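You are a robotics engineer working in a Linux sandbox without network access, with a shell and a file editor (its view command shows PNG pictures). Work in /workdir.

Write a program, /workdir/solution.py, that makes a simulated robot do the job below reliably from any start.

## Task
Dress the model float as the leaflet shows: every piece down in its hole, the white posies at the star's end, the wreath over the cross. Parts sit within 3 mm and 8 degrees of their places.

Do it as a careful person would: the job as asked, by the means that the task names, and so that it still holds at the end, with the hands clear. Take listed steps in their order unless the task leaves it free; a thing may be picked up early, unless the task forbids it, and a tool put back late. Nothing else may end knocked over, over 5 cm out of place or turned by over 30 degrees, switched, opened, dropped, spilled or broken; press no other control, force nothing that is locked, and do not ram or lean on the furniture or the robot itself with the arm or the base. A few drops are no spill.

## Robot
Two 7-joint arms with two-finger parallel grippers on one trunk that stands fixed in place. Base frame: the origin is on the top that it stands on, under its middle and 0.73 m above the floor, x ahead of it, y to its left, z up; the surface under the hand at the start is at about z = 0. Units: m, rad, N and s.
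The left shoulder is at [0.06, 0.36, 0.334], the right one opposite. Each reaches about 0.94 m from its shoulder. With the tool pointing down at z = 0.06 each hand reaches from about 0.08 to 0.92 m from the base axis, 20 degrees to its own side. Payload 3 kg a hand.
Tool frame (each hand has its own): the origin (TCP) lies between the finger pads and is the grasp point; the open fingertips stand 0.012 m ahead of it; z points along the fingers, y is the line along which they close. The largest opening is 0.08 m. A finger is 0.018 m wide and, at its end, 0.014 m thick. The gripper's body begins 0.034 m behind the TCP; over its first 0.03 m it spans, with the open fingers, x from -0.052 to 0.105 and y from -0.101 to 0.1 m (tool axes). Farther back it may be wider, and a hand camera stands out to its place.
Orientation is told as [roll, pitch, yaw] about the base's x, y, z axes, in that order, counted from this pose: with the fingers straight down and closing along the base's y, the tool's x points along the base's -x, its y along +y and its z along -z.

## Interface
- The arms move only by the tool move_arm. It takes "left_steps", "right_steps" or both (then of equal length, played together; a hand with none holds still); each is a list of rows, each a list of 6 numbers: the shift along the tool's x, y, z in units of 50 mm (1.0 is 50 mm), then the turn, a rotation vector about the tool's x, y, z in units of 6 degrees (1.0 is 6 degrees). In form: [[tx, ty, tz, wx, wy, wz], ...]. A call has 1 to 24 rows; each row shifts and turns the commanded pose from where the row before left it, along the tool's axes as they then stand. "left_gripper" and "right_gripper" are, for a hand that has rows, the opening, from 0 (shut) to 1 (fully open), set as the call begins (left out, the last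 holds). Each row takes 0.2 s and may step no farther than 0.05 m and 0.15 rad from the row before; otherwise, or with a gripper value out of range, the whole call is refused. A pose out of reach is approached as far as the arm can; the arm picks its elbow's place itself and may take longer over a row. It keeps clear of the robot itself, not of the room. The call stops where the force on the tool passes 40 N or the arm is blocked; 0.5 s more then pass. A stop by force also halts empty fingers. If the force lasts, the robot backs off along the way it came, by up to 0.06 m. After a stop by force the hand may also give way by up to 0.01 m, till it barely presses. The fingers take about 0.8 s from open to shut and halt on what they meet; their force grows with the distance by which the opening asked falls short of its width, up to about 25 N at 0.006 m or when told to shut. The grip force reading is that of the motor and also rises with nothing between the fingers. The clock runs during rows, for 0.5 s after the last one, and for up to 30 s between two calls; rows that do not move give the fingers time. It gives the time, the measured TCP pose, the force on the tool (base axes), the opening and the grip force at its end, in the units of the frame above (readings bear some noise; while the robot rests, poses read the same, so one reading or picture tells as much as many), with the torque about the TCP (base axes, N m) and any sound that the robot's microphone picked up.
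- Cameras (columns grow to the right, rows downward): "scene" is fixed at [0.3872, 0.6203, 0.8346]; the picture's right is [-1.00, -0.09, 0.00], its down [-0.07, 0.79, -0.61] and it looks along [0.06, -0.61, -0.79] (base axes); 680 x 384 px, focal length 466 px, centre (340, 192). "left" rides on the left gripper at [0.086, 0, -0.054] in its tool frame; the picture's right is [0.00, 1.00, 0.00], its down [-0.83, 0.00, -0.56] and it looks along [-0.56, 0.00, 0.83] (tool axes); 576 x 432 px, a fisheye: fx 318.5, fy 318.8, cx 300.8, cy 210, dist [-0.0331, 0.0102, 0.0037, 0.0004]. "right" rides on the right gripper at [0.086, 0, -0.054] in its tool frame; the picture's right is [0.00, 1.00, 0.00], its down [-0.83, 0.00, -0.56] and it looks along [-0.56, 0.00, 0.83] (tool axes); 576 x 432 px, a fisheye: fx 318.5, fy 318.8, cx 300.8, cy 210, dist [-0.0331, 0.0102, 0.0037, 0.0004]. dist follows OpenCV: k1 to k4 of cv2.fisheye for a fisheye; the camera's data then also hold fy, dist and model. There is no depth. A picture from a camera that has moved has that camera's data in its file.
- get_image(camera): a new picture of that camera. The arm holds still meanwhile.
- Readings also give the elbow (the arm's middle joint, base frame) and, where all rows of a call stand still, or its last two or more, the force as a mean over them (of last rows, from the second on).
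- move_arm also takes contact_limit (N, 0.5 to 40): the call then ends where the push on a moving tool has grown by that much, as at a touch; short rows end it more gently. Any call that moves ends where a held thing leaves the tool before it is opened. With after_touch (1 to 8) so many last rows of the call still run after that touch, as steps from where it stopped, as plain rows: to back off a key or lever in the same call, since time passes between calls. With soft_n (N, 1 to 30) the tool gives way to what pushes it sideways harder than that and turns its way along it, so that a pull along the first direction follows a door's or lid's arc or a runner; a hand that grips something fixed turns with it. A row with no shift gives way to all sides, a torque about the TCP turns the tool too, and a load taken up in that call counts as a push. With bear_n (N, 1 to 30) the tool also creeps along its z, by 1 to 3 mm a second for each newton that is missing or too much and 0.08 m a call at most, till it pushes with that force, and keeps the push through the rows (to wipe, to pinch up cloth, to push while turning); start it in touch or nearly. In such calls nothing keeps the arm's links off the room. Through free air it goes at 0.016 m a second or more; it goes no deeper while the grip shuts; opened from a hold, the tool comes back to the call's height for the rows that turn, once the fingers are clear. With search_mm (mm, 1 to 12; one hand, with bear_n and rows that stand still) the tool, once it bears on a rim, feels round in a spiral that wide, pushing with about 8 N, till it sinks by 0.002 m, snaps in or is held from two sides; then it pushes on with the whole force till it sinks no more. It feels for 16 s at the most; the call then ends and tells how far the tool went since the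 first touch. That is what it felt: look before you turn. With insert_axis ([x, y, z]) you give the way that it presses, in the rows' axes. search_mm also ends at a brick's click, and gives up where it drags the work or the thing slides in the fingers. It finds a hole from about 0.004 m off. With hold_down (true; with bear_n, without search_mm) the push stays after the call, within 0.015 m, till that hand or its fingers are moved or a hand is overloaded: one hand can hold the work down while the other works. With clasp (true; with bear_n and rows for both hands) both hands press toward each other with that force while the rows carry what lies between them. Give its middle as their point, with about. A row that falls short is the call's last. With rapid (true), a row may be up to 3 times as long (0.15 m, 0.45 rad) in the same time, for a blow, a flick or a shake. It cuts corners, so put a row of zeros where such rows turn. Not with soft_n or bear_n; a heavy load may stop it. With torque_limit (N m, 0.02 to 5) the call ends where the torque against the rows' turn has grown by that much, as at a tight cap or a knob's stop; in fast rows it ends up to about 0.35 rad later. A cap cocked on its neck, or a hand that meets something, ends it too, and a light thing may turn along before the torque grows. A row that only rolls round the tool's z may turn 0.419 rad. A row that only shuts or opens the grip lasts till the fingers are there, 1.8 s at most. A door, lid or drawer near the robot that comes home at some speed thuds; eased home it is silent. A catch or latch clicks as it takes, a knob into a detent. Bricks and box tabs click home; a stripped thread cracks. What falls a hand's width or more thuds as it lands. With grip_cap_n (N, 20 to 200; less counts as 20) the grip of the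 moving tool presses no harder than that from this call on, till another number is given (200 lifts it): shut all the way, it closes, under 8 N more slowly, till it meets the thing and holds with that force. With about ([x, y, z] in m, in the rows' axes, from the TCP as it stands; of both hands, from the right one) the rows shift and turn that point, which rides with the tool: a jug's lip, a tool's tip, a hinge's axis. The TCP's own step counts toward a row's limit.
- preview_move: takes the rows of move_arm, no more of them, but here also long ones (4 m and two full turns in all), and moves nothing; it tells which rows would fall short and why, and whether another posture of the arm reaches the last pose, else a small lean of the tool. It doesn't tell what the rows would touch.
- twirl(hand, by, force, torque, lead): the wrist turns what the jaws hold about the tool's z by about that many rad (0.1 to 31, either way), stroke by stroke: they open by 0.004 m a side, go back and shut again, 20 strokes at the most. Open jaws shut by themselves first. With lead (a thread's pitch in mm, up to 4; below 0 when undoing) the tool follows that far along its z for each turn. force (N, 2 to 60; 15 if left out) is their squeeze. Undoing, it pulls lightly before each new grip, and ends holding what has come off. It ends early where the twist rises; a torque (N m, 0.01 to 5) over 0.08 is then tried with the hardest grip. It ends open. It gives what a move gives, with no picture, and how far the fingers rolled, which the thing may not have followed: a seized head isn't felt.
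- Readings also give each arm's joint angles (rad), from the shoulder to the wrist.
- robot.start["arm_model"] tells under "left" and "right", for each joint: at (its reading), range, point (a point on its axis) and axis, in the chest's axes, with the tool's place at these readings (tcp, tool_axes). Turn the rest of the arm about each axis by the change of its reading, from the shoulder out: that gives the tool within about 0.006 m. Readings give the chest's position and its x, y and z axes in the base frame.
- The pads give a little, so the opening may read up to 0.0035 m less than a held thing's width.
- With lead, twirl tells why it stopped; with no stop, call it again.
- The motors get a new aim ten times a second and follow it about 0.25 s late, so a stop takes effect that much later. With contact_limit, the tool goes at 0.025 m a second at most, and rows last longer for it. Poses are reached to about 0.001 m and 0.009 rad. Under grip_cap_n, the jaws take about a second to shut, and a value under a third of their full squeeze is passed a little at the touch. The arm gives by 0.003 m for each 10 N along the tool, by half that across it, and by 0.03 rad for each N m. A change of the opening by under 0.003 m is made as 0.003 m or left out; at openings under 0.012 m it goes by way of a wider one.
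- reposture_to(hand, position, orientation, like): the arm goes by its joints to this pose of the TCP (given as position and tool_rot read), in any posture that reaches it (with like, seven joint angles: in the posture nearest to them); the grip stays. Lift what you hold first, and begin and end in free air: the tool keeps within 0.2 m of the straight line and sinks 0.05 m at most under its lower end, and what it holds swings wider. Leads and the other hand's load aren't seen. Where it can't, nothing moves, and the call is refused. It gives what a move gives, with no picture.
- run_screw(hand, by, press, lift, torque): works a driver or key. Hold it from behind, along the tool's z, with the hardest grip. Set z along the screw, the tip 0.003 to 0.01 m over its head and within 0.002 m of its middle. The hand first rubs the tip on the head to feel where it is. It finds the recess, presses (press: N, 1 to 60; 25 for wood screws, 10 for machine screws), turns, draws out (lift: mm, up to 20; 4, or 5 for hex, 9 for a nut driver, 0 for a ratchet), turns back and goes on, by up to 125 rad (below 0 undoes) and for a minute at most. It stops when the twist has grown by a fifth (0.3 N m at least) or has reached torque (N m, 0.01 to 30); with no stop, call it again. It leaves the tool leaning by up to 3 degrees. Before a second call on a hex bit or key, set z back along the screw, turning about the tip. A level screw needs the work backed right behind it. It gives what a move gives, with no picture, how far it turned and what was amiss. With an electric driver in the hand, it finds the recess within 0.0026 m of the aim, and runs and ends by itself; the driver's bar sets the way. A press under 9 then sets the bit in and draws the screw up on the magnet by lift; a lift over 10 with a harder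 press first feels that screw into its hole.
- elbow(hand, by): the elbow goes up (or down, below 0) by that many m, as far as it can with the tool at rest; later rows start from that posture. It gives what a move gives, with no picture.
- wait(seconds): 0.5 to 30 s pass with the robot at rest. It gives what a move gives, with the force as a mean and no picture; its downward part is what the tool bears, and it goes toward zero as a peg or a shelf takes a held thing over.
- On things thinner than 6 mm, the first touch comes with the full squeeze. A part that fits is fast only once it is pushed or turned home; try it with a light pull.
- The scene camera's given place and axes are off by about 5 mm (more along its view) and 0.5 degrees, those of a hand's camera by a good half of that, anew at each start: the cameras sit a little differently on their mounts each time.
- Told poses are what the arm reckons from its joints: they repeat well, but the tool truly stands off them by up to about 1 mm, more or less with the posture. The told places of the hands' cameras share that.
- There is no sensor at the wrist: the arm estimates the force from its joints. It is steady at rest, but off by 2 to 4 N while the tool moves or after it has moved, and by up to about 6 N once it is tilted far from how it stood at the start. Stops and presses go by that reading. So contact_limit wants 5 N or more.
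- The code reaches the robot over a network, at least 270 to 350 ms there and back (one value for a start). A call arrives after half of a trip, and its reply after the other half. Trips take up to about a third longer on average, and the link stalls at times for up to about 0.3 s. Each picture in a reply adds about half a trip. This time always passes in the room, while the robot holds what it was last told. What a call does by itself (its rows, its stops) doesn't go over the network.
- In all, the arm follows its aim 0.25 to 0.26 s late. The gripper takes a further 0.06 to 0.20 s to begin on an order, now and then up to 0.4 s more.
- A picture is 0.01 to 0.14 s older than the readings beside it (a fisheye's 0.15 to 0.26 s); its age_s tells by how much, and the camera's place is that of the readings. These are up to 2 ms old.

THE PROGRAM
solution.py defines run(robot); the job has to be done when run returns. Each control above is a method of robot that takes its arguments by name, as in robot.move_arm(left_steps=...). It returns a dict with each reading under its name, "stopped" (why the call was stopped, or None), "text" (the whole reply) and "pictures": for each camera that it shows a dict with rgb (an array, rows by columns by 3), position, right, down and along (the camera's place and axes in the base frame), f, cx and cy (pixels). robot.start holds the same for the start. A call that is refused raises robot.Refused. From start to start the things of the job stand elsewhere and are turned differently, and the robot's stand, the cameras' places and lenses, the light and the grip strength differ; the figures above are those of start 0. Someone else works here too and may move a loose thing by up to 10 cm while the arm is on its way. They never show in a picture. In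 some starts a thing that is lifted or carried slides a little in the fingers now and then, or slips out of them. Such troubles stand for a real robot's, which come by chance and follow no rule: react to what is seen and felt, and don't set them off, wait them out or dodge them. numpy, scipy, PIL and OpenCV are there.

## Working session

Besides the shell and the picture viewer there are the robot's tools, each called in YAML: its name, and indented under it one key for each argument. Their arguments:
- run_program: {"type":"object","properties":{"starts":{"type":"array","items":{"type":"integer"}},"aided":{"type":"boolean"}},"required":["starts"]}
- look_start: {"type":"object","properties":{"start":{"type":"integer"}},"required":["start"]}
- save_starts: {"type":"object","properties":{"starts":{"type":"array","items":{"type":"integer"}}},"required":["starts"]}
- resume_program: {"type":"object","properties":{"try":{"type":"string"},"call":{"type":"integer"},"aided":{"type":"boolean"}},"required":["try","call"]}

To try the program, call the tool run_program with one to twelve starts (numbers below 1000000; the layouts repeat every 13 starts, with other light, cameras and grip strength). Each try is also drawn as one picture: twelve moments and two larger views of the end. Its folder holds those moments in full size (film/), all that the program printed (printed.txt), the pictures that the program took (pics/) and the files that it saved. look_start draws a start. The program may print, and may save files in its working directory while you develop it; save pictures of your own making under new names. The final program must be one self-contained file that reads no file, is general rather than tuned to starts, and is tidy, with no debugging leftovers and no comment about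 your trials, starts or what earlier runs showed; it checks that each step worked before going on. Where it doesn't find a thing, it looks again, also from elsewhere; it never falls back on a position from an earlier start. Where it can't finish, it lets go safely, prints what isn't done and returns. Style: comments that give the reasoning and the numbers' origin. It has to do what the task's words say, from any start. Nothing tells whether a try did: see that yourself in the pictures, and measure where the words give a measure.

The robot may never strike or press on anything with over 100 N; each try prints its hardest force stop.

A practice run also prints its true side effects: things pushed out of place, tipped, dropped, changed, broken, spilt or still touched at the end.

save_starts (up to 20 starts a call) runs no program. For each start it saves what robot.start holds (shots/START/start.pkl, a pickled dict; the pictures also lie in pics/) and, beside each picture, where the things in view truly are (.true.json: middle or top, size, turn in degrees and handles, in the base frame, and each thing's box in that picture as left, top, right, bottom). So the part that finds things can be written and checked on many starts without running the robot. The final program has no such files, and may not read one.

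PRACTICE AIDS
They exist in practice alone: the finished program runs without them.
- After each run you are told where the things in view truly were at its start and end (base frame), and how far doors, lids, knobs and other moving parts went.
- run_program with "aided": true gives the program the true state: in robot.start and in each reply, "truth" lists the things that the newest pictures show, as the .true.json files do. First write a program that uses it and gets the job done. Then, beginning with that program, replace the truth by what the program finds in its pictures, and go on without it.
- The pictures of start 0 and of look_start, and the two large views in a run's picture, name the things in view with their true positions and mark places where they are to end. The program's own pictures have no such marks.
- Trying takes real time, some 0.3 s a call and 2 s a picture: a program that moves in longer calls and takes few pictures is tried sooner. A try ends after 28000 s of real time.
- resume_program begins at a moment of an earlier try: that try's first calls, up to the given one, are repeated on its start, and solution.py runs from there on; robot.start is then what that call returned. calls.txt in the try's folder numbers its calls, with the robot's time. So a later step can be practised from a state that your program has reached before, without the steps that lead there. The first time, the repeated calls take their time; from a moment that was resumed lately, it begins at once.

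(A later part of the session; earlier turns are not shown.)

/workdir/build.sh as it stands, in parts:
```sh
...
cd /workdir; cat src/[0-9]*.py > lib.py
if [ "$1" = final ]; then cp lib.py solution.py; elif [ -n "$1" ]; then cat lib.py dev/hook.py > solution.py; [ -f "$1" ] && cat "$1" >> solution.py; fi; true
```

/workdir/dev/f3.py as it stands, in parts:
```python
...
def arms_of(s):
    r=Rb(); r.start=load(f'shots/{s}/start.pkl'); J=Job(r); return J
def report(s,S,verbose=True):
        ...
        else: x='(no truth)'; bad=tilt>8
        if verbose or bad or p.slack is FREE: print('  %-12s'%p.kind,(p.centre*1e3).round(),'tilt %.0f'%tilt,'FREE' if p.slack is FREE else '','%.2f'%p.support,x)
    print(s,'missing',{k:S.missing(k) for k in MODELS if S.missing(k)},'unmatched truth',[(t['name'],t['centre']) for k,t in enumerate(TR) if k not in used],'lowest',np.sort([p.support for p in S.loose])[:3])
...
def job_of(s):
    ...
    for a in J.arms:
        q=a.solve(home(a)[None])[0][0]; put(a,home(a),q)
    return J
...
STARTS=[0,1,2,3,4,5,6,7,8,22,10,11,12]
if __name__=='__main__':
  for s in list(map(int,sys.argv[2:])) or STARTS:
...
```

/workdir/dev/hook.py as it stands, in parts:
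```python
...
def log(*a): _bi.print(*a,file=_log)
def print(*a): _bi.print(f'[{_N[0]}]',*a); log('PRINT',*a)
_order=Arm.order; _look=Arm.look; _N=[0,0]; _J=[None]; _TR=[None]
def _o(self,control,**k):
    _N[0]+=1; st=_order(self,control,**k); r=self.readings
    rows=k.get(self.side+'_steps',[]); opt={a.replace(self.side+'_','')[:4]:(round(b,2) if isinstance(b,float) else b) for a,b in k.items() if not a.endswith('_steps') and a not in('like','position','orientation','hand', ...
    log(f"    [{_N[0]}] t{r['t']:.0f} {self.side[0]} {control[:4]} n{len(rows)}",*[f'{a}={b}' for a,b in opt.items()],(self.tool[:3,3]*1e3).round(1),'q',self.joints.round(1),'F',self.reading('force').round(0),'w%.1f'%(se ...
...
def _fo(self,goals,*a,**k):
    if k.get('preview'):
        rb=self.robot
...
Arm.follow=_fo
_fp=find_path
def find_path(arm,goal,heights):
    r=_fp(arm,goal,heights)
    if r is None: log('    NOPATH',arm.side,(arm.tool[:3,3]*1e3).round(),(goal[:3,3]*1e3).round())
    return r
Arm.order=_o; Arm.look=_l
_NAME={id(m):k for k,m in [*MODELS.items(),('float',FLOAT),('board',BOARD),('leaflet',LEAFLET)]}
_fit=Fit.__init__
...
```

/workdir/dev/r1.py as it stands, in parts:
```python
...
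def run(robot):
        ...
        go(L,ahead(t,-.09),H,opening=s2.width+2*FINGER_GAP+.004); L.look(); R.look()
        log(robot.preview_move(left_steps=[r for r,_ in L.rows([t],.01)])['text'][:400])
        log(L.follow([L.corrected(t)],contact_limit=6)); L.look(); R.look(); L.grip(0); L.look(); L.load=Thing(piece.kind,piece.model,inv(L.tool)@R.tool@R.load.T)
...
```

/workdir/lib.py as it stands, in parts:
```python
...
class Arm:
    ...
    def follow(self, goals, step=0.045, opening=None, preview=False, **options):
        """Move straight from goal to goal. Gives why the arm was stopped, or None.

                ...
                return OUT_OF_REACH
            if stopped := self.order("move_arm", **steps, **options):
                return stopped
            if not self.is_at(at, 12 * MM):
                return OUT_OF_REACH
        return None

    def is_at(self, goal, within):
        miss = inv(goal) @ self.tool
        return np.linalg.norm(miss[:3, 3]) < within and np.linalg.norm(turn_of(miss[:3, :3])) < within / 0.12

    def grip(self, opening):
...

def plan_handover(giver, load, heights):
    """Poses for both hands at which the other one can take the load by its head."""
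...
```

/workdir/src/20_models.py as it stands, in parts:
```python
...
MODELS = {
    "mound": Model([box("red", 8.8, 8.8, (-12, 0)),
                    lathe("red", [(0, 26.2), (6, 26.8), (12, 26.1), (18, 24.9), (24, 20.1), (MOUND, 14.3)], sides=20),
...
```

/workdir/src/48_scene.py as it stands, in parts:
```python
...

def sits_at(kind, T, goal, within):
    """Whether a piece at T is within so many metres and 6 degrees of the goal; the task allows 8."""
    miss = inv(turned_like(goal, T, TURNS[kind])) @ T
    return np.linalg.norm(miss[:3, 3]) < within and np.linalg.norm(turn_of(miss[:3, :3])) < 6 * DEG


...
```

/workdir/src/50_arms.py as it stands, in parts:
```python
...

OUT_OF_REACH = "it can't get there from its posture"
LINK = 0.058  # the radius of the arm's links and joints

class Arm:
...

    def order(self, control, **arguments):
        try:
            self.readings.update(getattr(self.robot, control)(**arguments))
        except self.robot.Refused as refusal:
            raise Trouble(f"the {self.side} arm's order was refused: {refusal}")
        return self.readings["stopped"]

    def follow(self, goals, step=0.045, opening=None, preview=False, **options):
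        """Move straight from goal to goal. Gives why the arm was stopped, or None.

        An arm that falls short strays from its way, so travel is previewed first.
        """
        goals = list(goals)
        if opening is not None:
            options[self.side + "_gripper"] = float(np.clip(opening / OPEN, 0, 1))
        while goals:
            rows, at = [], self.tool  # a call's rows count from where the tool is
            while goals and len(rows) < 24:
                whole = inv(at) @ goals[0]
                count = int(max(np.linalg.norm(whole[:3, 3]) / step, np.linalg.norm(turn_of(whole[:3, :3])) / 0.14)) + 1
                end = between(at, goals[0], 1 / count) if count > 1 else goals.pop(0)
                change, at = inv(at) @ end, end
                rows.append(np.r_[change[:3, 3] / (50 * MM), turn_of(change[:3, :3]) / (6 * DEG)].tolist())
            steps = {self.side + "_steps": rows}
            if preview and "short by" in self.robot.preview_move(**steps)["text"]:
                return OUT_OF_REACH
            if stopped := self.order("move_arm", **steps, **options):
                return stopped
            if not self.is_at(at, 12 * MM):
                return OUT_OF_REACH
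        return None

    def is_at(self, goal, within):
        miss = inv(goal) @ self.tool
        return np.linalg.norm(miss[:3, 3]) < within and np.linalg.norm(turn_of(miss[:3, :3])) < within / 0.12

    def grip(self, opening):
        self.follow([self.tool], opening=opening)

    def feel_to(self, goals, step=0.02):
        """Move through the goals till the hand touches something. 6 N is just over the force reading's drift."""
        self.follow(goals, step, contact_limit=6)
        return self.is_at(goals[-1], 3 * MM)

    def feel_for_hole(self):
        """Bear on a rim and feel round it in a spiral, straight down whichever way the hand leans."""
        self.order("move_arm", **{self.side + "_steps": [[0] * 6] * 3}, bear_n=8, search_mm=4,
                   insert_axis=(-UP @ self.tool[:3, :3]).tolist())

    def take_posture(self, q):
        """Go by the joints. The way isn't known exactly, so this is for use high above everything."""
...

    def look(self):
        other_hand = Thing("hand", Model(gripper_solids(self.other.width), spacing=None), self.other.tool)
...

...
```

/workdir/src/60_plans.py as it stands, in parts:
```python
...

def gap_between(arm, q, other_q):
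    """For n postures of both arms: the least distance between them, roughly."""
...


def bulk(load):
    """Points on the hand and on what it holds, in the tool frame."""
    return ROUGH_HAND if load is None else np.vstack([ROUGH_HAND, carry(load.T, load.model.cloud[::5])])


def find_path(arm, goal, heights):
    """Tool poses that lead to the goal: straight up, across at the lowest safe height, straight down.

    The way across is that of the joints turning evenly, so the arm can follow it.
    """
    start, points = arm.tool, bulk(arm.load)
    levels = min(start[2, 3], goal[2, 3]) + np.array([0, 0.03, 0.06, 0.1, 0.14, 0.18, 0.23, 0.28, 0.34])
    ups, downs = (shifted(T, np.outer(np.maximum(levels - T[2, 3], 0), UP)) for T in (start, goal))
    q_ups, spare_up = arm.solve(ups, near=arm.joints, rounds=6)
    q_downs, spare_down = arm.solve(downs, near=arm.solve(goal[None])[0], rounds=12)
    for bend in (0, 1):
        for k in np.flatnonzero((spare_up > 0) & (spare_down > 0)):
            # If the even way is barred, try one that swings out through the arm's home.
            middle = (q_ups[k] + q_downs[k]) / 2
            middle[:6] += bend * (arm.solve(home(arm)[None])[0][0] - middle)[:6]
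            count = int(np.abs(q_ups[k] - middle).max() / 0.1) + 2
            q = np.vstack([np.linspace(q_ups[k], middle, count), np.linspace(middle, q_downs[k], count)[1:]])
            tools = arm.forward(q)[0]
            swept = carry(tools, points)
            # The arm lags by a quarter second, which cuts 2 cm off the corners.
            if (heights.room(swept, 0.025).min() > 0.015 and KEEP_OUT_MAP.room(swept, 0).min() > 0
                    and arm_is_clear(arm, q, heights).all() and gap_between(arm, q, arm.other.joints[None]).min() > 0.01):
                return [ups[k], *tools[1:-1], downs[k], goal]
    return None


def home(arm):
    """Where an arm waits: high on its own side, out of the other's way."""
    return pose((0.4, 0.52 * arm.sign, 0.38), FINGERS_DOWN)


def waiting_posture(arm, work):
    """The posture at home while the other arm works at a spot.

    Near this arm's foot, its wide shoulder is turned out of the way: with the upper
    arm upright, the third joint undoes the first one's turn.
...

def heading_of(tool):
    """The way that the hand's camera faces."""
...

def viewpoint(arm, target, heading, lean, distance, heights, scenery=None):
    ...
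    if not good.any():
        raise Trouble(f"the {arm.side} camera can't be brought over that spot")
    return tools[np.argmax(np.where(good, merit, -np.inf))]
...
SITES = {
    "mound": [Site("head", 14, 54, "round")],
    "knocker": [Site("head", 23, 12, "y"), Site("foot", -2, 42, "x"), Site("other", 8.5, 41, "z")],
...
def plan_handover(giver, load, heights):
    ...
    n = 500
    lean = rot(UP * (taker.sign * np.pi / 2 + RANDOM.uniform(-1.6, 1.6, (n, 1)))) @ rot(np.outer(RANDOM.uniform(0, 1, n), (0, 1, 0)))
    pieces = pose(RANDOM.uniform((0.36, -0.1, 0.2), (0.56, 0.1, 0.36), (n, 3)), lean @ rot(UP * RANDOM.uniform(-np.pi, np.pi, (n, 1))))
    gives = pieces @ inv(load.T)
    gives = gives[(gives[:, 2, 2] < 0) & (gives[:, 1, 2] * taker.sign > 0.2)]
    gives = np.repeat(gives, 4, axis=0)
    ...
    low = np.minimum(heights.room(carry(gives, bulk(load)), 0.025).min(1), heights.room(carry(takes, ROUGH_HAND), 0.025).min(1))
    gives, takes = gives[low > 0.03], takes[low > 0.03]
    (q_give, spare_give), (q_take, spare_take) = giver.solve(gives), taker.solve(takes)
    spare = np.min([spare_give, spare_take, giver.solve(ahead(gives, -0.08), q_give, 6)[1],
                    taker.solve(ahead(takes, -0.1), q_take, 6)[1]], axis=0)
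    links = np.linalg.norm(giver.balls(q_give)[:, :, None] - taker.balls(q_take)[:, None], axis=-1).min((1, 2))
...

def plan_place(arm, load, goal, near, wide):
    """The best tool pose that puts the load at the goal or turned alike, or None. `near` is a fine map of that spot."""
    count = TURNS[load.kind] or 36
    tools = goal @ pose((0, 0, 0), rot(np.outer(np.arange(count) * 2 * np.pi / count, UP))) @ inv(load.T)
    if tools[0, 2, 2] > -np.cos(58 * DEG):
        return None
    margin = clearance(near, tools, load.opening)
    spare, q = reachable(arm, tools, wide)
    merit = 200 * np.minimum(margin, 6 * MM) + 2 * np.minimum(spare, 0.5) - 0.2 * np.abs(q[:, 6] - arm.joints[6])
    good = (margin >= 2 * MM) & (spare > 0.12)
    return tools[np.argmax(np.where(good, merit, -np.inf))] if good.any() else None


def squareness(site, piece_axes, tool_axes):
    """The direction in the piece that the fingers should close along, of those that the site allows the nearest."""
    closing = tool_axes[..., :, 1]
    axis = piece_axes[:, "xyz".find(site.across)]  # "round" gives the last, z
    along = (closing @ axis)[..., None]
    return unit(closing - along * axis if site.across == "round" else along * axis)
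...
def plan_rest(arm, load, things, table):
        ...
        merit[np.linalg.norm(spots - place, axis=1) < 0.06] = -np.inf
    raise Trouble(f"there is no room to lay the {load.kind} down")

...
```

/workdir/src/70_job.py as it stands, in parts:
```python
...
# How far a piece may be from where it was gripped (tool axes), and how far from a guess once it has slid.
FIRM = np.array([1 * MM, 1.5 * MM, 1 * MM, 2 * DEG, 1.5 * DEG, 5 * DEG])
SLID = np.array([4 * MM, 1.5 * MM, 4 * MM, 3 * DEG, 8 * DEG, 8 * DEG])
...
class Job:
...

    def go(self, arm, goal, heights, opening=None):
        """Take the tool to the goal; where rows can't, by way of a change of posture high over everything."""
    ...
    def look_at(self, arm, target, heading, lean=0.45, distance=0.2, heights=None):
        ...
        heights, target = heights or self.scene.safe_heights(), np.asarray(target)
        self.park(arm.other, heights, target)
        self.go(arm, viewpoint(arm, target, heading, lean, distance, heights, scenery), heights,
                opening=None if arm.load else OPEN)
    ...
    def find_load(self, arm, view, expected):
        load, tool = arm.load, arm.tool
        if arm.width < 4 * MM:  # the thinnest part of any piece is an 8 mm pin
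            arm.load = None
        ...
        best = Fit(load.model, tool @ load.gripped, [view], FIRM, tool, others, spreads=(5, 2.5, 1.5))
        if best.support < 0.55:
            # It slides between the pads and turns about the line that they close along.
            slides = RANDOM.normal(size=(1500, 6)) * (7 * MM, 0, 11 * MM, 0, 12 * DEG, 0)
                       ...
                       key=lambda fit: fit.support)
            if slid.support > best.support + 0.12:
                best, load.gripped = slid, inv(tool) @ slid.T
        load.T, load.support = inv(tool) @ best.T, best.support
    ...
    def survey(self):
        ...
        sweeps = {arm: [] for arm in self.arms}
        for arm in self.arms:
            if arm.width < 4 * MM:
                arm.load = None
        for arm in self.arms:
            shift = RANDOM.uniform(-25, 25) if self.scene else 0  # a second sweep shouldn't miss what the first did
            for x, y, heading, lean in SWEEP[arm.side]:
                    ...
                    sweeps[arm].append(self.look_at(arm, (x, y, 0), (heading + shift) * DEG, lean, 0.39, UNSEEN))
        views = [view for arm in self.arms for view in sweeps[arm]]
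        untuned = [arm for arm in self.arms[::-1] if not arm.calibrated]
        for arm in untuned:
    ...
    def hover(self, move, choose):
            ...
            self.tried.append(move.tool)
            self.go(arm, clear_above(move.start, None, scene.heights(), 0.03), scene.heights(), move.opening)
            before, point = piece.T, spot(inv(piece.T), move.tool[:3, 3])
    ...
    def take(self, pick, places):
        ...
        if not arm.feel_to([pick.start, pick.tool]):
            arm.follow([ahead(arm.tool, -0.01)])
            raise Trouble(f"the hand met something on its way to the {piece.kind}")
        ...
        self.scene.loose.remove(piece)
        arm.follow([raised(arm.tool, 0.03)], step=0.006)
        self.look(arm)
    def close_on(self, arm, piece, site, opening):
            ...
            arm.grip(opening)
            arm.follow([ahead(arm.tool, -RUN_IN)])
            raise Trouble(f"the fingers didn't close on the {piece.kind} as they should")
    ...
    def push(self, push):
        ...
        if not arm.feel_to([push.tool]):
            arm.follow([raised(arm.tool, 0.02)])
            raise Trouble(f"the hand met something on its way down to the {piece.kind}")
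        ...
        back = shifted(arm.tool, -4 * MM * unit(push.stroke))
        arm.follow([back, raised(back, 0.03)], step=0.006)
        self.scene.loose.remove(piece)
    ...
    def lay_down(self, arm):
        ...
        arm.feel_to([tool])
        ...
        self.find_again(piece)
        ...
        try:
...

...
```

View /workdir/pics/a.png

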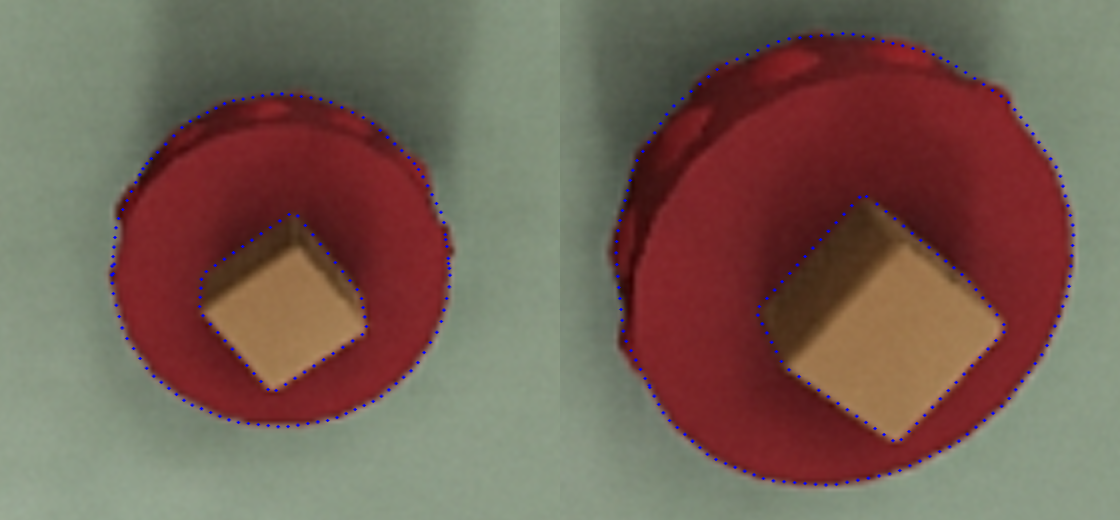

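```bash
cd /workdir && export OMP_NUM_THREADS=1 OPENBLAS_NUM_THREADS=1 && mkdir -p bak && cp -r src bak/src_ctx8 && cat > dev/t.py <<'E'
from dev.sub import *
sub('src/20_models.py','box("red", 8.8, 8.8, (-12, 0))','box("board", 8.8, 8.8, (-12, 0))')
# ---- arms
A='src/50_arms.py'
sub(A,'''OUT_OF_REACH = "it can't get there from its posture"
''','')
cut(A,'    def order(self','    def is_at(self','''    def order(self, control, **arguments):
        try:
            self.readings.update(getattr(self.robot, control)(**arguments))
        except self.robot.Refused as refusal:
            raise Hitch(f"the {self.side} arm's order was refused: {refusal}")
        stopped = self.readings["stopped"]
        if stopped and "contact_limit" not in arguments and "search_mm" not in arguments:
            raise Trouble(f"the {self.side} arm was stopped: {stopped}")
        return stopped

    def follow(self, goals, step=0.045, opening=None, preview=True, **options):
        """Move straight from goal to goal, unless a touch that was asked for ends the move.

        An arm that falls short strays from its way, so the rows are previewed first.
        """
        goals = list(goals)
        if opening is not None:
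            options[self.side + "_gripper"] = float(np.clip(opening / OPEN, 0, 1))
        while goals:
            rows, at = [], self.tool  # a call's rows count from where the tool is
            while goals and len(rows) < 24:
                whole = inv(at) @ goals[0]
                count = int(max(np.linalg.norm(whole[:3, 3]) / step, np.linalg.norm(turn_of(whole[:3, :3])) / 0.14)) + 1
                end = between(at, goals[0], 1 / count) if count > 1 else goals.pop(0)
                change, at = inv(at) @ end, end
                rows.append(np.r_[change[:3, 3] / (50 * MM), turn_of(change[:3, :3]) / (6 * DEG)].tolist())
            steps = {self.side + "_steps": rows}
            if preview and "short by" in self.robot.preview_move(**steps)["text"]:
                raise Hitch(f"the {self.side} hand can't get there from its posture")
            if self.order("move_arm", **steps, **options):
                return
            if not self.is_at(at, 12 * MM):
                raise Trouble(f"the {self.side} hand has strayed from its way")

''')
cut(A,'    def grip(self','    def feel_for_hole','''    def grip(self, opening):
        self.follow([self.tool], opening=opening, preview=False)

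    def withdraw(self, goal, step=0.006):
        """Go back the way that the hand came, slowly, so that a pin or a finger slides out without catching."""
        self.follow([goal], step, preview=False)

    def feel_to(self, goals, step=0.02):
        """Move through the goals till the hand touches something. 6 N is just over the force reading's drift."""
        self.follow(goals, step, contact_limit=6)
        return self.is_at(goals[-1], 3 * MM)

''')
cut(A,'    def take_posture','    def look(self','''    def turn_joints(self, q):
        """Go to a posture with all joints turning evenly. Rows would let the elbow drift, so they are the second choice."""
        way = self.forward(np.linspace(self.joints, q, 17))[0]
        places = way[:, :3, 3]
        bulge = np.linalg.norm(places - np.linspace(places[0], places[-1], 17), axis=1).max()
        if bulge > 0.15 or places[:, 2].min() < places[[0, -1], 2].min() - 0.04:  # the robot allows 0.2 and 0.05
            self.turn_joints((self.joints + q) / 2)
            return self.turn_joints(q)
        try:
            self.order("reposture_to", hand=self.side, position=places[-1].tolist(), like=q.tolist(),
                       orientation=Rotation.from_matrix(way[-1, :3, :3] @ FINGERS_DOWN).as_euler("xyz").tolist())
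        except Hitch:
            self.follow(way[1:])

''')
# ---- paths
P='src/60_plans.py'
cut(P,'def gap_between','def heading_of','''def bulk(load):
    """Points on the hand and on what it holds, in the tool frame."""
    return ROUGH_HAND if load is None else np.vstack([ROUGH_HAND, carry(load.T, load.model.cloud[::5])])


def gap_between(arm, q, other_q):
    """For n postures of both arms: the least distance between them and what they hold, roughly."""
    tools, others = arm.forward(q)[0], arm.other.forward(other_q)[0]
    mine, theirs = arm.balls(q), arm.other.balls(other_q)
    gaps = [np.linalg.norm(mine[:, :, None] - theirs[:, None], axis=-1).min((1, 2)) - 2 * LINK]
    for own, balls, hand, load in ((tools, mine, others, arm.load), (others, theirs, tools, arm.other.load)):
        gaps.append(OPEN_HAND.distance(carry(inv(hand), balls)).min(1) - LINK)
        if np.linalg.norm((own - hand)[:, :3, 3], axis=1).min() < 0.4:
            gaps.append(OPEN_HAND.distance(carry(inv(hand) @ own, bulk(load)[::2])).min(1))
    return np.min(gaps, axis=0)


def evenly(corners):
    """Postures at most 0.1 rad apart from each corner to the next."""
    return np.vstack([corners[0], *(np.linspace(a, b, int(np.abs(b - a).max() / 0.1) + 2)[1:] for a, b in zip(corners, corners[1:]))])


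def find_path(arm, posture, heights):
    """The corners of the way across to a posture, at the lowest safe height; it is reached straight up and left straight down."""
    ends, points, other = np.array([arm.joints, posture]), bulk(arm.load), arm.other.joints[None]
    tools = arm.forward(ends)[0]
    levels = tools[:, 2, 3].min() + np.array([0, 0.03, 0.06, 0.1, 0.14, 0.18, 0.23, 0.28, 0.34])
    (ups, spare_up), (downs, spare_down) = (arm.solve(shifted(T, np.outer(np.maximum(levels - T[2, 3], 0), UP)), q, 6)
                                            for T, q in zip(tools, ends))
    straight = [[ups[k], downs[k]] for k in np.flatnonzero((spare_up > 0) & (spare_down > 0))]
    # If the even way is barred, one that swings out through the arm's home may be free.
    bent = [[up, np.r_[home(arm)[:6], (up[6] + down[6]) / 2], down] for up, down in straight]
    least_gap = min(0.05, gap_between(arm, ends, other).min() - 0.005)
    over_things = []
    for corners in straight + bent:
        q = evenly(corners)
        swept = carry(arm.forward(q)[0], points)
        if heights.room(swept, 0.025).min() > 0.015:  # the arm lags by a quarter second, which cuts 2 cm off the corners
            over_things += [corners] * int(swept[..., 2].min() > TALLEST + 0.05)
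            if (KEEP_OUT_MAP.room(swept, 0).min() > 0 and arm_is_clear(arm, q, heights).all()
                    and gap_between(arm, evenly([ends[0], *corners, posture]), other).min() > least_gap):
                return corners
    if not over_things:  # high over everything, the robot can be left to find a way past itself
        raise Hitch(f"the {arm.side} arm has no free way")
    return over_things[0]


def home(arm):
    """The posture in which an arm waits: high on its own side, out of the other's way."""
    return np.array([arm.turn_toward(arm.points[0] + (0.9, 0.42 * arm.sign, 0)), 0, 0, 1.9, 0, 1.25, arm.REST[6]])


def near_foot(arm, tools):
    return np.linalg.norm(tools[..., :2, 3] - arm.points[0, :2], axis=-1) < 0.3


def waiting_postures(arm, tools):
    """The postures at home while the other hand is at these poses.

    Near this arm's foot, its wide shoulder is turned out of the way: with the upper
    arm upright, the third joint undoes the first one's turn and the hand stays where it is.
    """
    turn = np.clip(arm.turn_toward(tools[:, :3, 3]) - home(arm)[0], -2.6, 2.6) * near_foot(arm, tools)
    return home(arm) + np.outer(turn, (1, 0, -1, 0, 0, 0, 0))


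def reachable(arm, tools, heights):
    """How far the joints stay from their ends, at the poses and 8 cm above them (below 0: the arm can't be there), and the postures."""
    spares, postures = np.full(len(tools), -np.inf), np.zeros((len(tools), 7))
    waiting, open_ = waiting_postures(arm.other, tools), np.arange(len(tools))
    for swivel in (0, -0.7, 0.7):
        q, spare = arm.solve(tools[open_], swivel=swivel)
        spare = np.minimum(spare, arm.solve(raised(tools[open_], 0.08), q, 6)[1])
        # The robot's guard wants a few centimetres between the arms: 6 cm counts as 0.4 rad, which is plenty.
        room = np.where(arm_is_clear(arm, q, heights), 0.04 + 6 * gap_between(arm, q, waiting[open_]), -1.0)
        worth = np.minimum(spare, room) - 0.05 * abs(swivel)
        better = worth > spares[open_]
        spares[open_[better]], postures[open_[better]] = worth[better], q[better]
        open_ = open_[(spare > 0) & (room < np.minimum(spare, 0.3))]  # laying the elbow over may take the forearm past the trunk's post
        if not len(open_):
            break
    return spares, postures


''')
sub(P,'''        raise Trouble(f"the {arm.side} camera can't''','''        raise Hitch(f"the {arm.side} camera can't''')
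sub(P,'''"mound": [Site("head", 14, 54, "round")],''','''"mound": [Site("head", 14, 54, "round"), Site("foot", -14, 17.6, "x"), Site("foot", -14, 17.6, "y")],''')
sub(P,'''rot(np.outer(RANDOM.uniform(0, 1, n), (0, 1, 0)))''','''rot(np.outer(RANDOM.uniform(0, 1.7, n), (0, 1, 0)))''')
sub(P,'n = 500','n = 800')
sub(P,'(gives[:, 2, 2] < 0) &','(gives[:, 2, 2] < 0.1) &')
sub(P,'''    gives, takes = gives[low > 0.03], takes[low > 0.03]
''','''    gives, takes = gives[low > 0.03], takes[low > 0.03]
    if not len(gives):
        return []
''')
cut(P,'def plan_place','def squareness','''def plan_place(arm, load, goal, near, wide):
    """The best tool pose that puts the load at the goal or turned alike, or None. `near` is a fine map of that spot.

    A piece drops its last millimetres by itself if the fingertips touch down first. One that is
    already in the fingers gets more leeway, lest a millimetre of error undo the plan it was taken by.
    """
    count, taken = TURNS[load.kind] or 36, load is arm.load
    tools = goal @ pose((0, 0, 0), rot(np.outer(np.arange(count) * 2 * np.pi / count, UP))) @ inv(load.T)
    if tools[0, 2, 2] > -np.cos((62 if taken else 56) * DEG):
        return None
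    margin = clearance(near, raised(tools, (4.5 if taken else 2) * MM), load.opening)
    spare, q = reachable(arm, tools, wide)
    merit = 200 * np.minimum(margin, 6 * MM) + 2 * np.minimum(spare, 0.5) - 0.2 * np.abs(q[:, 6] - arm.joints[6])
    good = (margin >= (1 if taken else 2) * MM) & (spare > (0.08 if taken else 0.14))
    return tools[np.argmax(np.where(good, merit, -np.inf))] if good.any() else None


''')
sub(P,'''    raise Trouble(f"there is no room''','''    raise Hitch(f"there is no room''')
# ---- job
J='src/70_job.py'
cut(J,'FIRM = np','ROUNDS','''# The pads hold it far more truly than one picture can tell its distance or its lean.
FIRM = np.array([1 * MM, 0.7 * MM, 0.1 * MM, 0.2 * DEG, 0.2 * DEG, 2 * DEG])
SLID = np.array([2.5 * MM, 0.7 * MM, 2.5 * MM, 1 * DEG, 5 * DEG, 2 * DEG])
PATIENCE = 8   # setbacks in a row before a step is put off
''')
cut(J,'    def go(self','    def look(self','''    def travel(self, arm, posture, heights, opening=None):
        """Take the arm to a posture; the fingers move only once they are up."""
        corners = find_path(arm, posture, heights)
        way = list(arm.forward(np.vstack([evenly(corners), posture]))[0])
        by_joints = np.abs(np.diff(corners, axis=0)).max() > 0.5
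        if (by_joints or opening and opening > arm.width + 5 * MM) and not arm.is_at(way[0], 4 * MM):
            arm.follow([way.pop(0)])
        if by_joints:
            for corner in corners[1:]:
                arm.turn_joints(corner)
            way = way[-1:]
        if not arm.is_at(way[-1], 4 * MM) or opening is not None and abs(opening - arm.width) > 2 * MM:
            arm.follow(way, opening=opening)

    def make_way(self, arm, work, heights):
        """Have the other arm wait at home. Its shoulder is turned only when needed, and never with this hand near it."""
        other, waiting = arm.other, waiting_postures(arm.other, work[None])[0]
        at_home = other.is_at(other.forward(waiting[None])[0][0], 0.03)
        if not at_home or near_foot(other, work) and abs(waiting[0] - other.joints[0]) > 0.3:
            if near_foot(other, arm.tool):
                self.travel(arm, home(arm), heights)
            self.travel(other, waiting, heights)

    def go(self, arm, goal, heights, opening=None, work=None):
        """Take the tool to the goal, in the posture that suits the pose where it will then work."""
        work = goal if work is None else work
        posture, spare = arm.solve(goal[None], reachable(arm, work[None], heights)[1], 6)
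        if spare[0] < 0:
            raise Hitch(f"the {arm.side} hand can't reach its aim")
        self.make_way(arm, work, heights)
        self.travel(arm, posture[0], heights, opening)

''')
sub(J,'''        self.park(arm.other, heights, target)
''','')
cut(J,'        if best.support < 0.55:','            # It slides','''        if best.support < 0.65:
''')
sub(J,'''            if slid.support > best.support + 0.12:
''','''            # A piece that hasn't slid may seem up to 3.5 mm off in such a loose fit.
            if slid.support > best.support + 0.1 and not sits_at(load.kind, slid.T, tool @ load.gripped, 3.5 * MM, 4 * DEG):
''')
sub('src/48_scene.py','''def sits_at(kind, T, goal, within):
    """Whether a piece at T is within so many metres and 6 degrees of the goal; the task allows 8."""''','''def sits_at(kind, T, goal, within, lean=6 * DEG):
    """Whether a piece at T is within so many metres of the goal, and turned like it; the task allows 8 degrees."""''')
sub('src/48_scene.py','< 6 * DEG\n','< lean\n')
cut(J,'''        for arm in self.arms:
            if arm.width < 4 * MM:''','''        for arm in self.arms:
            shift''','''        for arm in self.arms:
            if arm.load:
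                arm.grip(0)  # if the piece has just slipped out, the fingers now shut on nothing
                arm.load = arm.load if arm.width > THINNEST else None
''')
sub(J,'''        if arm.width < 4 * MM:  # the thinnest part of any piece is an 8 mm pin''','''        if arm.width < THINNEST:''')
sub(J,'PATIENCE = 8 ','''THINNEST = 4 * MM  # the least opening that an 8 mm pin can read
PATIENCE = 8 ''')
sub(J,'''        views = [view for arm in self.arms for view in sweeps[arm]]
''','''            if len(sweeps[arm]) < 4:
                raise Trouble(f"the {arm.side} camera couldn't look over the table")
        views = [view for arm in self.arms for view in sweeps[arm]]
''')
sub(J,'scene.heights(), 0.03), scene.heights(), move.opening)','scene.heights(), 0.03), scene.heights(), move.opening, move.tool)')
sub(J,'arm.follow([ahead(arm.tool, -0.01)])','arm.withdraw(ahead(arm.tool, -0.01))')
sub(J,'arm.follow([raised(arm.tool, 0.03)], step=0.006)','arm.withdraw(raised(arm.tool, 0.03))')
sub(J,'arm.follow([ahead(arm.tool, -RUN_IN)])','arm.withdraw(ahead(arm.tool, -RUN_IN))')
sub(J,'arm.follow([raised(arm.tool, 0.02)])','arm.withdraw(raised(arm.tool, 0.02))')
sub(J,'arm.follow([back, raised(back, 0.03)], step=0.006)','arm.follow([back, raised(back, 0.03)], step=0.006, preview=False)')
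sub(J,'scene.heights(), 0.02), scene.heights())','scene.heights(), 0.02), scene.heights(), work=tool)')
sub(J,'arm.follow([raised(arm.tool, 0.04)], step=0.006)','arm.withdraw(raised(arm.tool, 0.04))')
sub(J,'''        self.park(taker, heights, give[:3, 3])
''','')
sub(J,'''        self.go(taker, ahead(piece.T @ grip, -0.09), heights, site.opening)
''','''        self.travel(taker, taker.solve(ahead(piece.T @ grip, -0.09)[None], taker.solve(take[None])[0], 6)[0][0], heights, site.opening)
''')
sub(J,'taker.follow([ahead(take, -0.1)], step=0.02)','taker.withdraw(ahead(take, -0.1), step=0.02)')
sub(J,'''        giver.follow([ahead(giver.tool, -0.08)], step=0.02)
        self.park(giver, heights, take[:3, 3])
''','''        giver.withdraw(ahead(giver.tool, -0.08), step=0.02)
''')
sub(J,'depth + 0.02), scene.heights())','depth + 0.02), scene.heights(), work=tool)')
sub(J,'clearance(near, tool[None], load.opening)[0]','clearance(near, raised(tool, 6 * MM)[None], load.opening)[0]')
sub(J,'''        if arm.tool[2, 3] - tool[2, 3] > 3 * MM:''','''        if arm.tool[2, 3] - tool[2, 3] > 5 * MM:  # on the rim it would stand 12 mm high''')
sub(J,'goal, 3.5 * MM):\n            arm.follow([raised(arm.tool, depth + 0.02)], step=0.006)','goal, 5.5 * MM, 8 * DEG):\n            arm.withdraw(raised(arm.tool, depth + 0.02))')
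sub(J,'arm.follow([raised(arm.tool, 0.05)], step=0.0125)','arm.withdraw(raised(arm.tool, 0.05), step=0.0125)')
sub(J,'self.park(arm, UNSEEN, home(arm.other)[:3, 3])','self.make_way(arm.other, np.eye(4), UNSEEN)')
E
python -m dev.t && ./build.sh && python -c "import lib"
```

```text
(no output)
```

```bash
cd /workdir && export OMP_NUM_THREADS=1 OPENBLAS_NUM_THREADS=1 && cat > dev/t.py <<'E'
from dev.sub import *
A='src/50_arms.py'; P='src/60_plans.py'; J='src/70_job.py'
cut(A,'''        stopped = self.readings["stopped"]
        if stopped and "contact''','    def follow','''        stopped = self.readings["stopped"]
        if stopped and self.load and "left the tool" in stopped:
            self.readings.update(self.robot.wait(seconds=1))  # the opening tells, once the fingers have shut
        return stopped

''')
sub(A,'"""Move straight from goal to goal, unless a touch that was asked for ends the move.','"""Move straight from goal to goal. Gives why the arm was stopped, or None.')
sub(A,'''            if self.order("move_arm", **steps, **options):
                return
            if not self.is_at(at, 12 * MM):
                raise Trouble(f"the {self.side} hand has strayed from its way")
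''','''            if stopped := self.order("move_arm", **steps, **options):
                return stopped
            if not self.is_at(at, 12 * MM):
                return "it has strayed from its way"
        return None

    def expect_free(self, stopped):
        if stopped:
            raise Trouble(f"the {self.side} hand didn't get to its aim: {stopped}")
''')
cut(A,'''            self.order("reposture_to"''','    def look(self','''            stopped = self.order("reposture_to", hand=self.side, position=places[-1].tolist(), like=q.tolist(),
                                 orientation=Rotation.from_matrix(way[-1, :3, :3] @ FINGERS_DOWN).as_euler("xyz").tolist())
        except Hitch:
            stopped = self.follow(way[1:])
        self.expect_free(stopped)

''')
sub(A,'''            return self.turn_joints(q)
''','''            self.turn_joints(q)
            return
''')
sub(J,'arm.follow([way.pop(0)])','arm.expect_free(arm.follow([way.pop(0)]))')
sub(J,'arm.follow(way, opening=opening)','arm.expect_free(arm.follow(way, opening=opening))')
cut(J,'''            if arm.load:
                arm.grip(0)  #''','''        for arm in self.arms:
            shift''','''            if arm.width < THINNEST:
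                arm.load = None
''')
sub(P,'''    tools = arm.forward(ends)[0]
''','''    tools = np.array([arm.tool, arm.forward(ends)[0][1]])
''')
cut(J,'    def make_way','    def go(self','''    def park(self, arm, work, heights):
        """Have the arm wait at home while the other works at a pose. Its shoulder isn't turned with the other hand near it."""
        waiting = waiting_postures(arm, work[None])
        if not arm.is_at(arm.forward(waiting)[0][0], 0.03) or near_foot(arm, work) and abs(waiting[0, 0] - arm.joints[0]) > 0.3:
            if near_foot(arm, arm.other.tool):
                self.travel(arm.other, home(arm.other), heights)
            self.travel(arm, waiting[0], heights)

''')
sub(J,'self.make_way(arm, work, heights)','self.park(arm.other, work, heights)')
sub(J,'self.make_way(arm.other, np.eye(4), UNSEEN)','self.park(arm, arm.other.tool, UNSEEN)')
H='dev/hook.py'
sub(H,"if k.get('preview'):","if k.get('preview',True):")
cut(H,'_fp=find_path','Arm.order=_o','''_fp=find_path
def find_path(arm,q,heights):
    try: return _fp(arm,q,heights)
    except Hitch: log('    NOPATH',arm.side,arm.joints.round(1),q.round(1)); raise
class Abort(BaseException): pass
CAP=[14,3000]; _SB=[0]
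''')
sub(H,"def print(*a): _bi.print(f'[{_N[0]}]',*a); log('PRINT',*a)","""def print(*a):
    _bi.print(f'[{_N[0]}]',*[str(x)[:130] for x in a]); log('PRINT',*a); _SB[0]+=str(a[0]).startswith('Setback')
    if _SB[0]>=CAP[0] and str(a[0]).startswith('Setback'): raise Abort""")
sub(H,"    _N[0]+=1; st=_order(self,control,**k); r=self.readings\n","""    if self.readings['t']>CAP[1]: raise Abort
    _N[0]+=1
    try: st=_order(self,control,**k)
    except Hitch as e: log(f'    [{_N[0]}] REFUSED',self.side,control,self.joints.round(1),np.round(k.get('like',0),1),str(e)[-90:]); raise
    r=self.readings
    if 'like' in k and np.abs(self.joints-k['like']).max()>.1: log('    OTHER POSTURE',self.joints.round(2),np.round(k['like'],2))
    if st and self.load and 'left the tool' in st: _N[0]+=1
""")
open(H,'a').write('''_run=run
def run(robot):
    try: _run(robot)
    except Abort: _bi.print('ABORTED at',_N[0],'t',_J[0].arms[0].readings['t'],'seated',len(_J[0].scene.seated))
''')
E
python -m dev.t && ./build.sh && cat > dev/sim.py <<'E'
# kinematic fake robot on the saved scenes: python -m dev.sim starts
from dev.f3 import *
import lib
class Fake:
    class Refused(Exception): pass
    def __init__(s,J): s.J=J; s.A={a.side:a for a in J.arms}; s.t=0; s.n=0; s.gap=9; s.next=0; s.room=9; s.rep=0
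    def roll(s,k):
        side='left' if 'left_steps' in k else 'right'; a=s.A[side]; T=a.tool; q=a.joints; Q=[]; ok=True
        rows=k[side+'_steps']; assert 1<=len(rows)<=24
        for r in rows:
            r=np.array(r); assert np.linalg.norm(r[:3])<=1.0001 and np.linalg.norm(r[3:])*6*DEG<=.15
            T=T@pose(r[:3]*.05,rot(r[3:]*6*DEG)); q,sp=a.solve(T[None],q,5); q=q[0]; Q.append(q); ok&=sp[0]>=0
        return a,T,np.array(Q),ok
    def preview_move(s,**k): s.t+=.35; return {'text':'ok' if s.roll(k)[3] else 'short by'}
    def done(s,a,T,Q):
        g=gap_between(a,Q,a.other.joints[None]).min()
        if not s.handing and g<.02: print('   GAP %.3f'%g,a.side,(T[:3,3]*1e3).round())
        put(a,T,Q[-1]); s.n+=1; return {'stopped':None,'t':s.t}
    handing=False
    def move_arm(s,**k):
        a,T,Q,ok=s.roll(k); s.t+=.85+.2*len(Q)*(2 if 'contact_limit' in k else 1)
        if not ok: print('   SHORT')
        g=k.get(a.side+'_gripper')
        if g is not None: a.readings[a.side+'_width']=g*OPEN if g>0 else s.next
        return s.done(a,T,Q)
    def reposture_to(s,hand,position,like,orientation):
        a=s.A[hand]; T=pose(position,Rotation.from_euler('xyz',orientation).as_matrix()@FINGERS_DOWN); s.t+=1+1.55*np.abs(a.joints-like).max(); s.rep+=1
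        return s.done(a,T,np.linspace(a.joints,like,20))
class V:
    def __init__(s): s.robot_parts=[]
class F:
    def __init__(s,model,T,views,slack,frame=None,others=(),spreads=()):
        s.T=T; s.support=s.weakest=.8; s.count=100
        if slack is FIRM: s.T=frame@pose(RANDOM.normal(size=3)*(.7*MM,.4*MM,0))@inv(frame)@T
        elif model.radius<.1 and slack is not SETTLED: s.T=shifted(T,RANDOM.normal(size=3)*(.3*MM,.3*MM,0))
lib.Fit=F
def look(a): a.robot.t+=1.2; return V()
Arm.look=look
def survey(J):
    for arm in J.arms:
        for x,y,h,l in SWEEP[arm.side]:
            try: J.look_at(arm,(x,y,0),h*DEG,l,.39,UNSEEN)
            except Hitch as e: print('   survey',e)
    for arm in J.arms[::-1]:
        if not arm.calibrated: J.tune(arm,[])
    J.sure=True
Job.survey=survey; lib.calibrate=lambda *a:None; lib.Backdrop=lambda *a:None
def find_pieces(S,b,guesses=()):
    for p in guesses:
        P=p.T; R=min(p.model.rests[1:],key=lambda R:abs(R[2,2]-P[2,2])); R=flat_pose(0,0,0,np.arctan2(P[1,2],P[0,2])-np.arctan2(R[1,2],R[0,2]))@R
        c=p.centre*(1,1,0); S.loose.append(Thing(p.kind,p.model,shifted(R,c+UP*S.level(c)))); print('   LAID/PUSHED',p.kind,(c*1e3).round(),'tilt %.0f'%(angle(R[:3,2],UP)/DEG))
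Scene.find_pieces=find_pieces
_c=Job.close_on
def c(J,arm,piece,site,op): arm.robot.next=site.width; _c(J,arm,piece,site,op); arm.robot.next=0
Job.close_on=c
_h=Job.hand_over
def h(J,g,*a): g.robot.handing=True; print('   handover',g.load.kind,g.side); _h(J,g,*a); g.robot.handing=False
Job.hand_over=h
def simulate(s,edit=None):
    J=job_of(s); R=Fake(J); t0=time.process_time()
    if edit: edit(J.scene)
    for k in MODELS:
        if J.scene.missing(k): print(s,'missing',k)
    for a in J.arms: a.robot=R; a.readings.update({k:v for k,v in load(f'shots/{s}/start.pkl').items() if k.startswith(a.side)})
    print('start',s); J.run(); print(s,'robot t %.0f calls %d repostures %d cpu %.0f'%(R.t,R.n,R.rep,time.process_time()-t0),flush=True)
if __name__=='__main__':
    for s in list(map(int,sys.argv[1:])) or STARTS: simulate(s)
E
sed -i 's/q=a.solve(home(a)\[None\])\[0\]\[0\]; put(a,home(a),q)/put(a,a.forward(home(a)[None])[0][0],home(a))/' dev/f3.py
(timeout 550 python -m dev.sim 7 > /tmp/s7.txt 2>&1 &  timeout 550 python -m dev.sim 8 > /tmp/s8.txt 2>&1; wait); cat /tmp/s7.txt /tmp/s8.txt
```

```text
start 7
   GAP -0.008 right [189. 272. 420.]
   GAP -0.008 right [349.  14. 420.]
   LAID/PUSHED white posy [ 550. -440.    0.] tilt 85
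   handover white posy right
The float is dressed.
7 robot t 970 calls 341 repostures 76 cpu 86
start 8
   handover knocker right
   GAP 0.013 right [102. 189. 378.]
   GAP 0.019 right [102. 189.  98.]
   GAP 0.015 right [ 61. 169. 385.]
   GAP 0.017 right [-99. 117. 339.]
   LAID/PUSHED mound [ 10. 147.   0.] tilt 34
   GAP 0.008 right [484. -36. 376.]
   GAP 0.017 right [268. 293. 375.]
   GAP 0.017 right [313.  23. 375.]
   handover pink posy right
The float is dressed.
8 robot t 1065 calls 364 repostures 98 cpu 96
```

```bash
cd /workdir && export OMP_NUM_THREADS=1 OPENBLAS_NUM_THREADS=1 && (timeout 570 python -m dev.sim 0 1 2 3 4 > /tmp/s7.txt 2>&1 &  timeout 570 python -m dev.sim 5 6 22 10 11 12 > /tmp/s8.txt 2>&1; wait); cat /tmp/s7.txt /tmp/s8.txt
```

```text
start 0
   GAP 0.003 right [199. 234. 421.]
   GAP 0.003 right [379. -56. 421.]
   handover pink posy right
   handover lantern right
The float is dressed.
0 robot t 954 calls 328 repostures 75 cpu 75
start 1
   handover candlestick right
   GAP 0.014 right [268. 294. 375.]
   GAP 0.014 right [484. -48. 375.]
   handover pink posy right
   LAID/PUSHED white posy [ 530. -440.    0.] tilt 85
The float is dressed.
1 robot t 1033 calls 354 repostures 81 cpu 97
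start 2
   handover knocker right
   handover candlestick right
   GAP 0.006 right [262. 281. 435.]
   GAP 0.006 right [485. -55. 435.]
   handover white posy right
   handover pink posy right
   GAP 0.018 right [114. 175. 349.]
   GAP 0.014 right [136. 208. 349.]
   handover lantern right
Setback: the right arm has no free way.
   handover lantern right
The float is dressed.
2 robot t 1060 calls 369 repostures 96 cpu 98
start 3
   handover knocker right
   GAP 0.013 right [268. 292. 375.]
   GAP 0.013 right [369.  58. 375.]
   handover white posy right
Setback: the right arm has no free way.
Setback: the right arm has no free way.
Setback: the right arm has no free way.
Setback: the right arm has no free way.
   handover lantern right
Setback: the right arm has no free way.
   handover lantern right
The float is dressed.
3 robot t 1058 calls 360 repostures 91 cpu 106
start 4
   GAP 0.007 right [180. 259. 413.]
   GAP 0.007 right [367. -26. 413.]
Setback: the left camera can't be brought over that spot.
Setback: the left camera can't be brought over that spot.
Setback: the left camera can't be brought over that spot.
Setback: the left camera can't be brought over that spot.
Setback: the left camera can't be brought over that spot.
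Setback: the left camera can't be brought over that spot.
Setback: the left camera can't be brought over that spot.
Setback: the left camera can't be brought over that spot.
Setback: the left camera can't be brought over that spot.
Setback: the left camera can't be brought over that spot.
Setback: the left camera can't be brought over that spot.
Setback: the left camera can't be brought over that spot.
Setback: the left camera can't be brought over that spot.
Setback: the left camera can't be brought over that spot.
Setback: the left camera can't be brought over that spot.
Setback: the left camera can't be brought over that spot.
Not in place: white posy, white posy.
4 robot t 1122 calls 367 repostures 127 cpu 110
start 5
   handover knocker right
   handover pink posy right
   GAP 0.013 right [125. 211. 356.]
   GAP 0.013 right [125. 211. 126.]
   GAP 0.013 right [125. 211. 356.]
   GAP 0.013 right [550. -73. 375.]
   GAP 0.007 right [127. 214. 350.]
   GAP 0.007 right [127. 214. 126.]
   handover lantern right
Setback: the right arm has no free way.
   handover lantern right
The float is dressed.
5 robot t 1020 calls 352 repostures 88 cpu 80
6 missing lantern
start 6
   handover knocker left
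Setback: seen from near by, the white posy can't be got at.
   LAID/PUSHED white posy [ 490. -480.    0.] tilt 85
Setback: no lantern is to be seen.
Setback: no lantern is to be seen.
Setback: no lantern is to be seen.
Setback: no lantern is to be seen.
Setback: no lantern is to be seen.
Setback: no lantern is to be seen.
Setback: no lantern is to be seen.
Setback: no lantern is to be seen.
Setback: no lantern is to be seen.
Setback: no lantern is to be seen.
Setback: no lantern is to be seen.
Setback: no lantern is to be seen.
Setback: no lantern is to be seen.
Setback: no lantern is to be seen.
Setback: no lantern is to be seen.
Setback: no lantern is to be seen.
Not in place: lantern.
6 robot t 1999 calls 662 repostures 312 cpu 125
start 22
   handover candlestick right
   LAID/PUSHED lantern [ 530. -440.    0.] tilt 88
   GAP 0.003 right [118. 196. 357.]
   GAP -0.006 right [118. 196. 127.]
   GAP 0.019 right [163. 211. 119.]
   LAID/PUSHED lantern [ 57. 140.   0.] tilt 88
   handover candlestick right
   GAP 0.016 right [270. 293. 375.]
   GAP 0.016 right [ 459. -101.  375.]
   handover lantern right
The float is dressed.
22 robot t 1133 calls 398 repostures 107 cpu 121
start 10
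   handover knocker right
   GAP 0.019 right [269. 293. 375.]
   GAP 0.019 right [512. -19. 375.]
   handover white posy right
   LAID/PUSHED pink posy [ 530. -440.    0.] tilt 85
   handover pink posy right
   LAID/PUSHED lantern [ 50. 173.   0.] tilt 88
   GAP 0.002 right [ 29. 159. 351.]
   GAP 0.006 right [ 29. 159.  71.]
   handover lantern right
The float is dressed.
10 robot t 1136 calls 396 repostures 104 cpu 102
start 11
   handover knocker right
   handover candlestick right
The float is dressed.
11 robot t 969 calls 329 repostures 76 cpu 99
```

```bash
cd /workdir && export OMP_NUM_THREADS=1 OPENBLAS_NUM_THREADS=1 && cat > dev/s1.py <<'E'
from dev.sim import *
_fp=lib.find_path
def fp(arm,posture,heights):
    try: r=_fp(arm,posture,heights); g=gap_between(arm,evenly([arm.joints,*r,posture]),arm.other.joints[None]).min()
    except Hitch: r=None; g=-1
    if g<.02 and not arm.robot.handing or r is None:
        print('  path',arm.side,'gap %.3f'%g,'ends',gap_between(arm,np.array([arm.joints,posture]),arm.other.joints[None]).round(3),'from',(arm.tool[:3,3]*1e3).round(),arm.joints,'to',(arm.forward(posture[None])[0][0,:3,3]*1e3).round(),posture,'other',arm.other.joints,sys._getframe(3).f_code.co_name)
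        pickle.dump((arm.side,dict(arm.readings,pictures=0),posture,heights.map,arm.load and (arm.load.kind,arm.load.T),arm.other.load and (arm.other.load.kind,arm.other.load.T)),open('/tmp/path_%s_%d.pkl'%(sys.argv[1],arm.robot.n),'wb'))
    if r is None: raise Hitch('no way')
    return r
lib.find_path=fp
_v=lib.viewpoint
def vp(arm,target,*a):
    try: return _v(arm,target,*a)
    except Hitch: print('  viewpoint',arm.side,(target*1e3).round(),a[:3]); raise
lib.viewpoint=vp
lib.PATIENCE=2; lib.ROUNDS=1
simulate(int(sys.argv[1]))
E
(timeout 500 python -m dev.s1 3 > /tmp/s7.txt 2>&1 &  timeout 500 python -m dev.s1 4 > /tmp/s8.txt 2>&1; wait); cat /tmp/s7.txt /tmp/s8.txt | cut -c1-330; ls /tmp/path_*
```

```text
start 3
   handover knocker right
  path right gap 0.013 ends [0.07 0.15] from [268. 291.  95.] [ 1.18  0.71  0.09  1.66 -0.09  0.77 -0.5 ] to [369.  58. 218.] [ 0.83  0.13  0.13  2.2  -0.12  0.94 -0.53] other [ 0.7   0.   -1.13  1.9   0.    1.25 -0.79] look_at
   GAP 0.013 right [268. 291. 375.]
   GAP 0.013 right [369.  58. 375.]
   handover white posy right
  path right gap -1.000 ends [0.19 0.06] from [520. 166. 178.] [ 0.78  0.62  0.08  1.58 -0.06  0.95 -0.9 ] to [232. 335. 124.] [1.14 1.04 0.2  0.96 0.12 1.48 0.71] other [ 0.15  0.   -0.58  1.9   0.    1.25 -0.79] look_at
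Setback: no way.
  path right gap -1.000 ends [0.19 0.06] from [520. 166. 178.] [ 0.78  0.62  0.08  1.58 -0.06  0.95 -0.9 ] to [232. 335. 124.] [1.14 1.04 0.2  0.97 0.12 1.47 0.71] other [ 0.15  0.   -0.58  1.9   0.    1.25 -0.79] look_at
Setback: no way.
Not in place: lantern.
3 robot t 913 calls 310 repostures 69 cpu 92
start 4
  path right gap 0.008 ends [0.06 0.26] from [181. 258.  73.] [ 1.14  0.62  0.22  1.95  0.07  0.52 -1.25] to [367. -26. 222.] [ 0.72 -0.12  0.15  2.52 -0.19  0.74 -1.48] other [ 0.72  0.   -1.16  1.9   0.    1.25 -0.79] look_at
   GAP 0.008 right [181. 258. 413.]
   GAP 0.008 right [367. -26. 413.]
  viewpoint left [259. 386.  12.] (np.float64(0.9308762919938952), 0.45, 0.2)
Setback: the left camera can't be brought over that spot.
  viewpoint left [259. 386.  12.] (np.float64(0.9308762919938952), 0.45, 0.2)
Setback: the left camera can't be brought over that spot.
Not in place: white posy, white posy.
4 robot t 833 calls 278 repostures 62 cpu 91
/tmp/path_3_134.pkl
/tmp/path_3_226.pkl
/tmp/path_4_95.pkl
```

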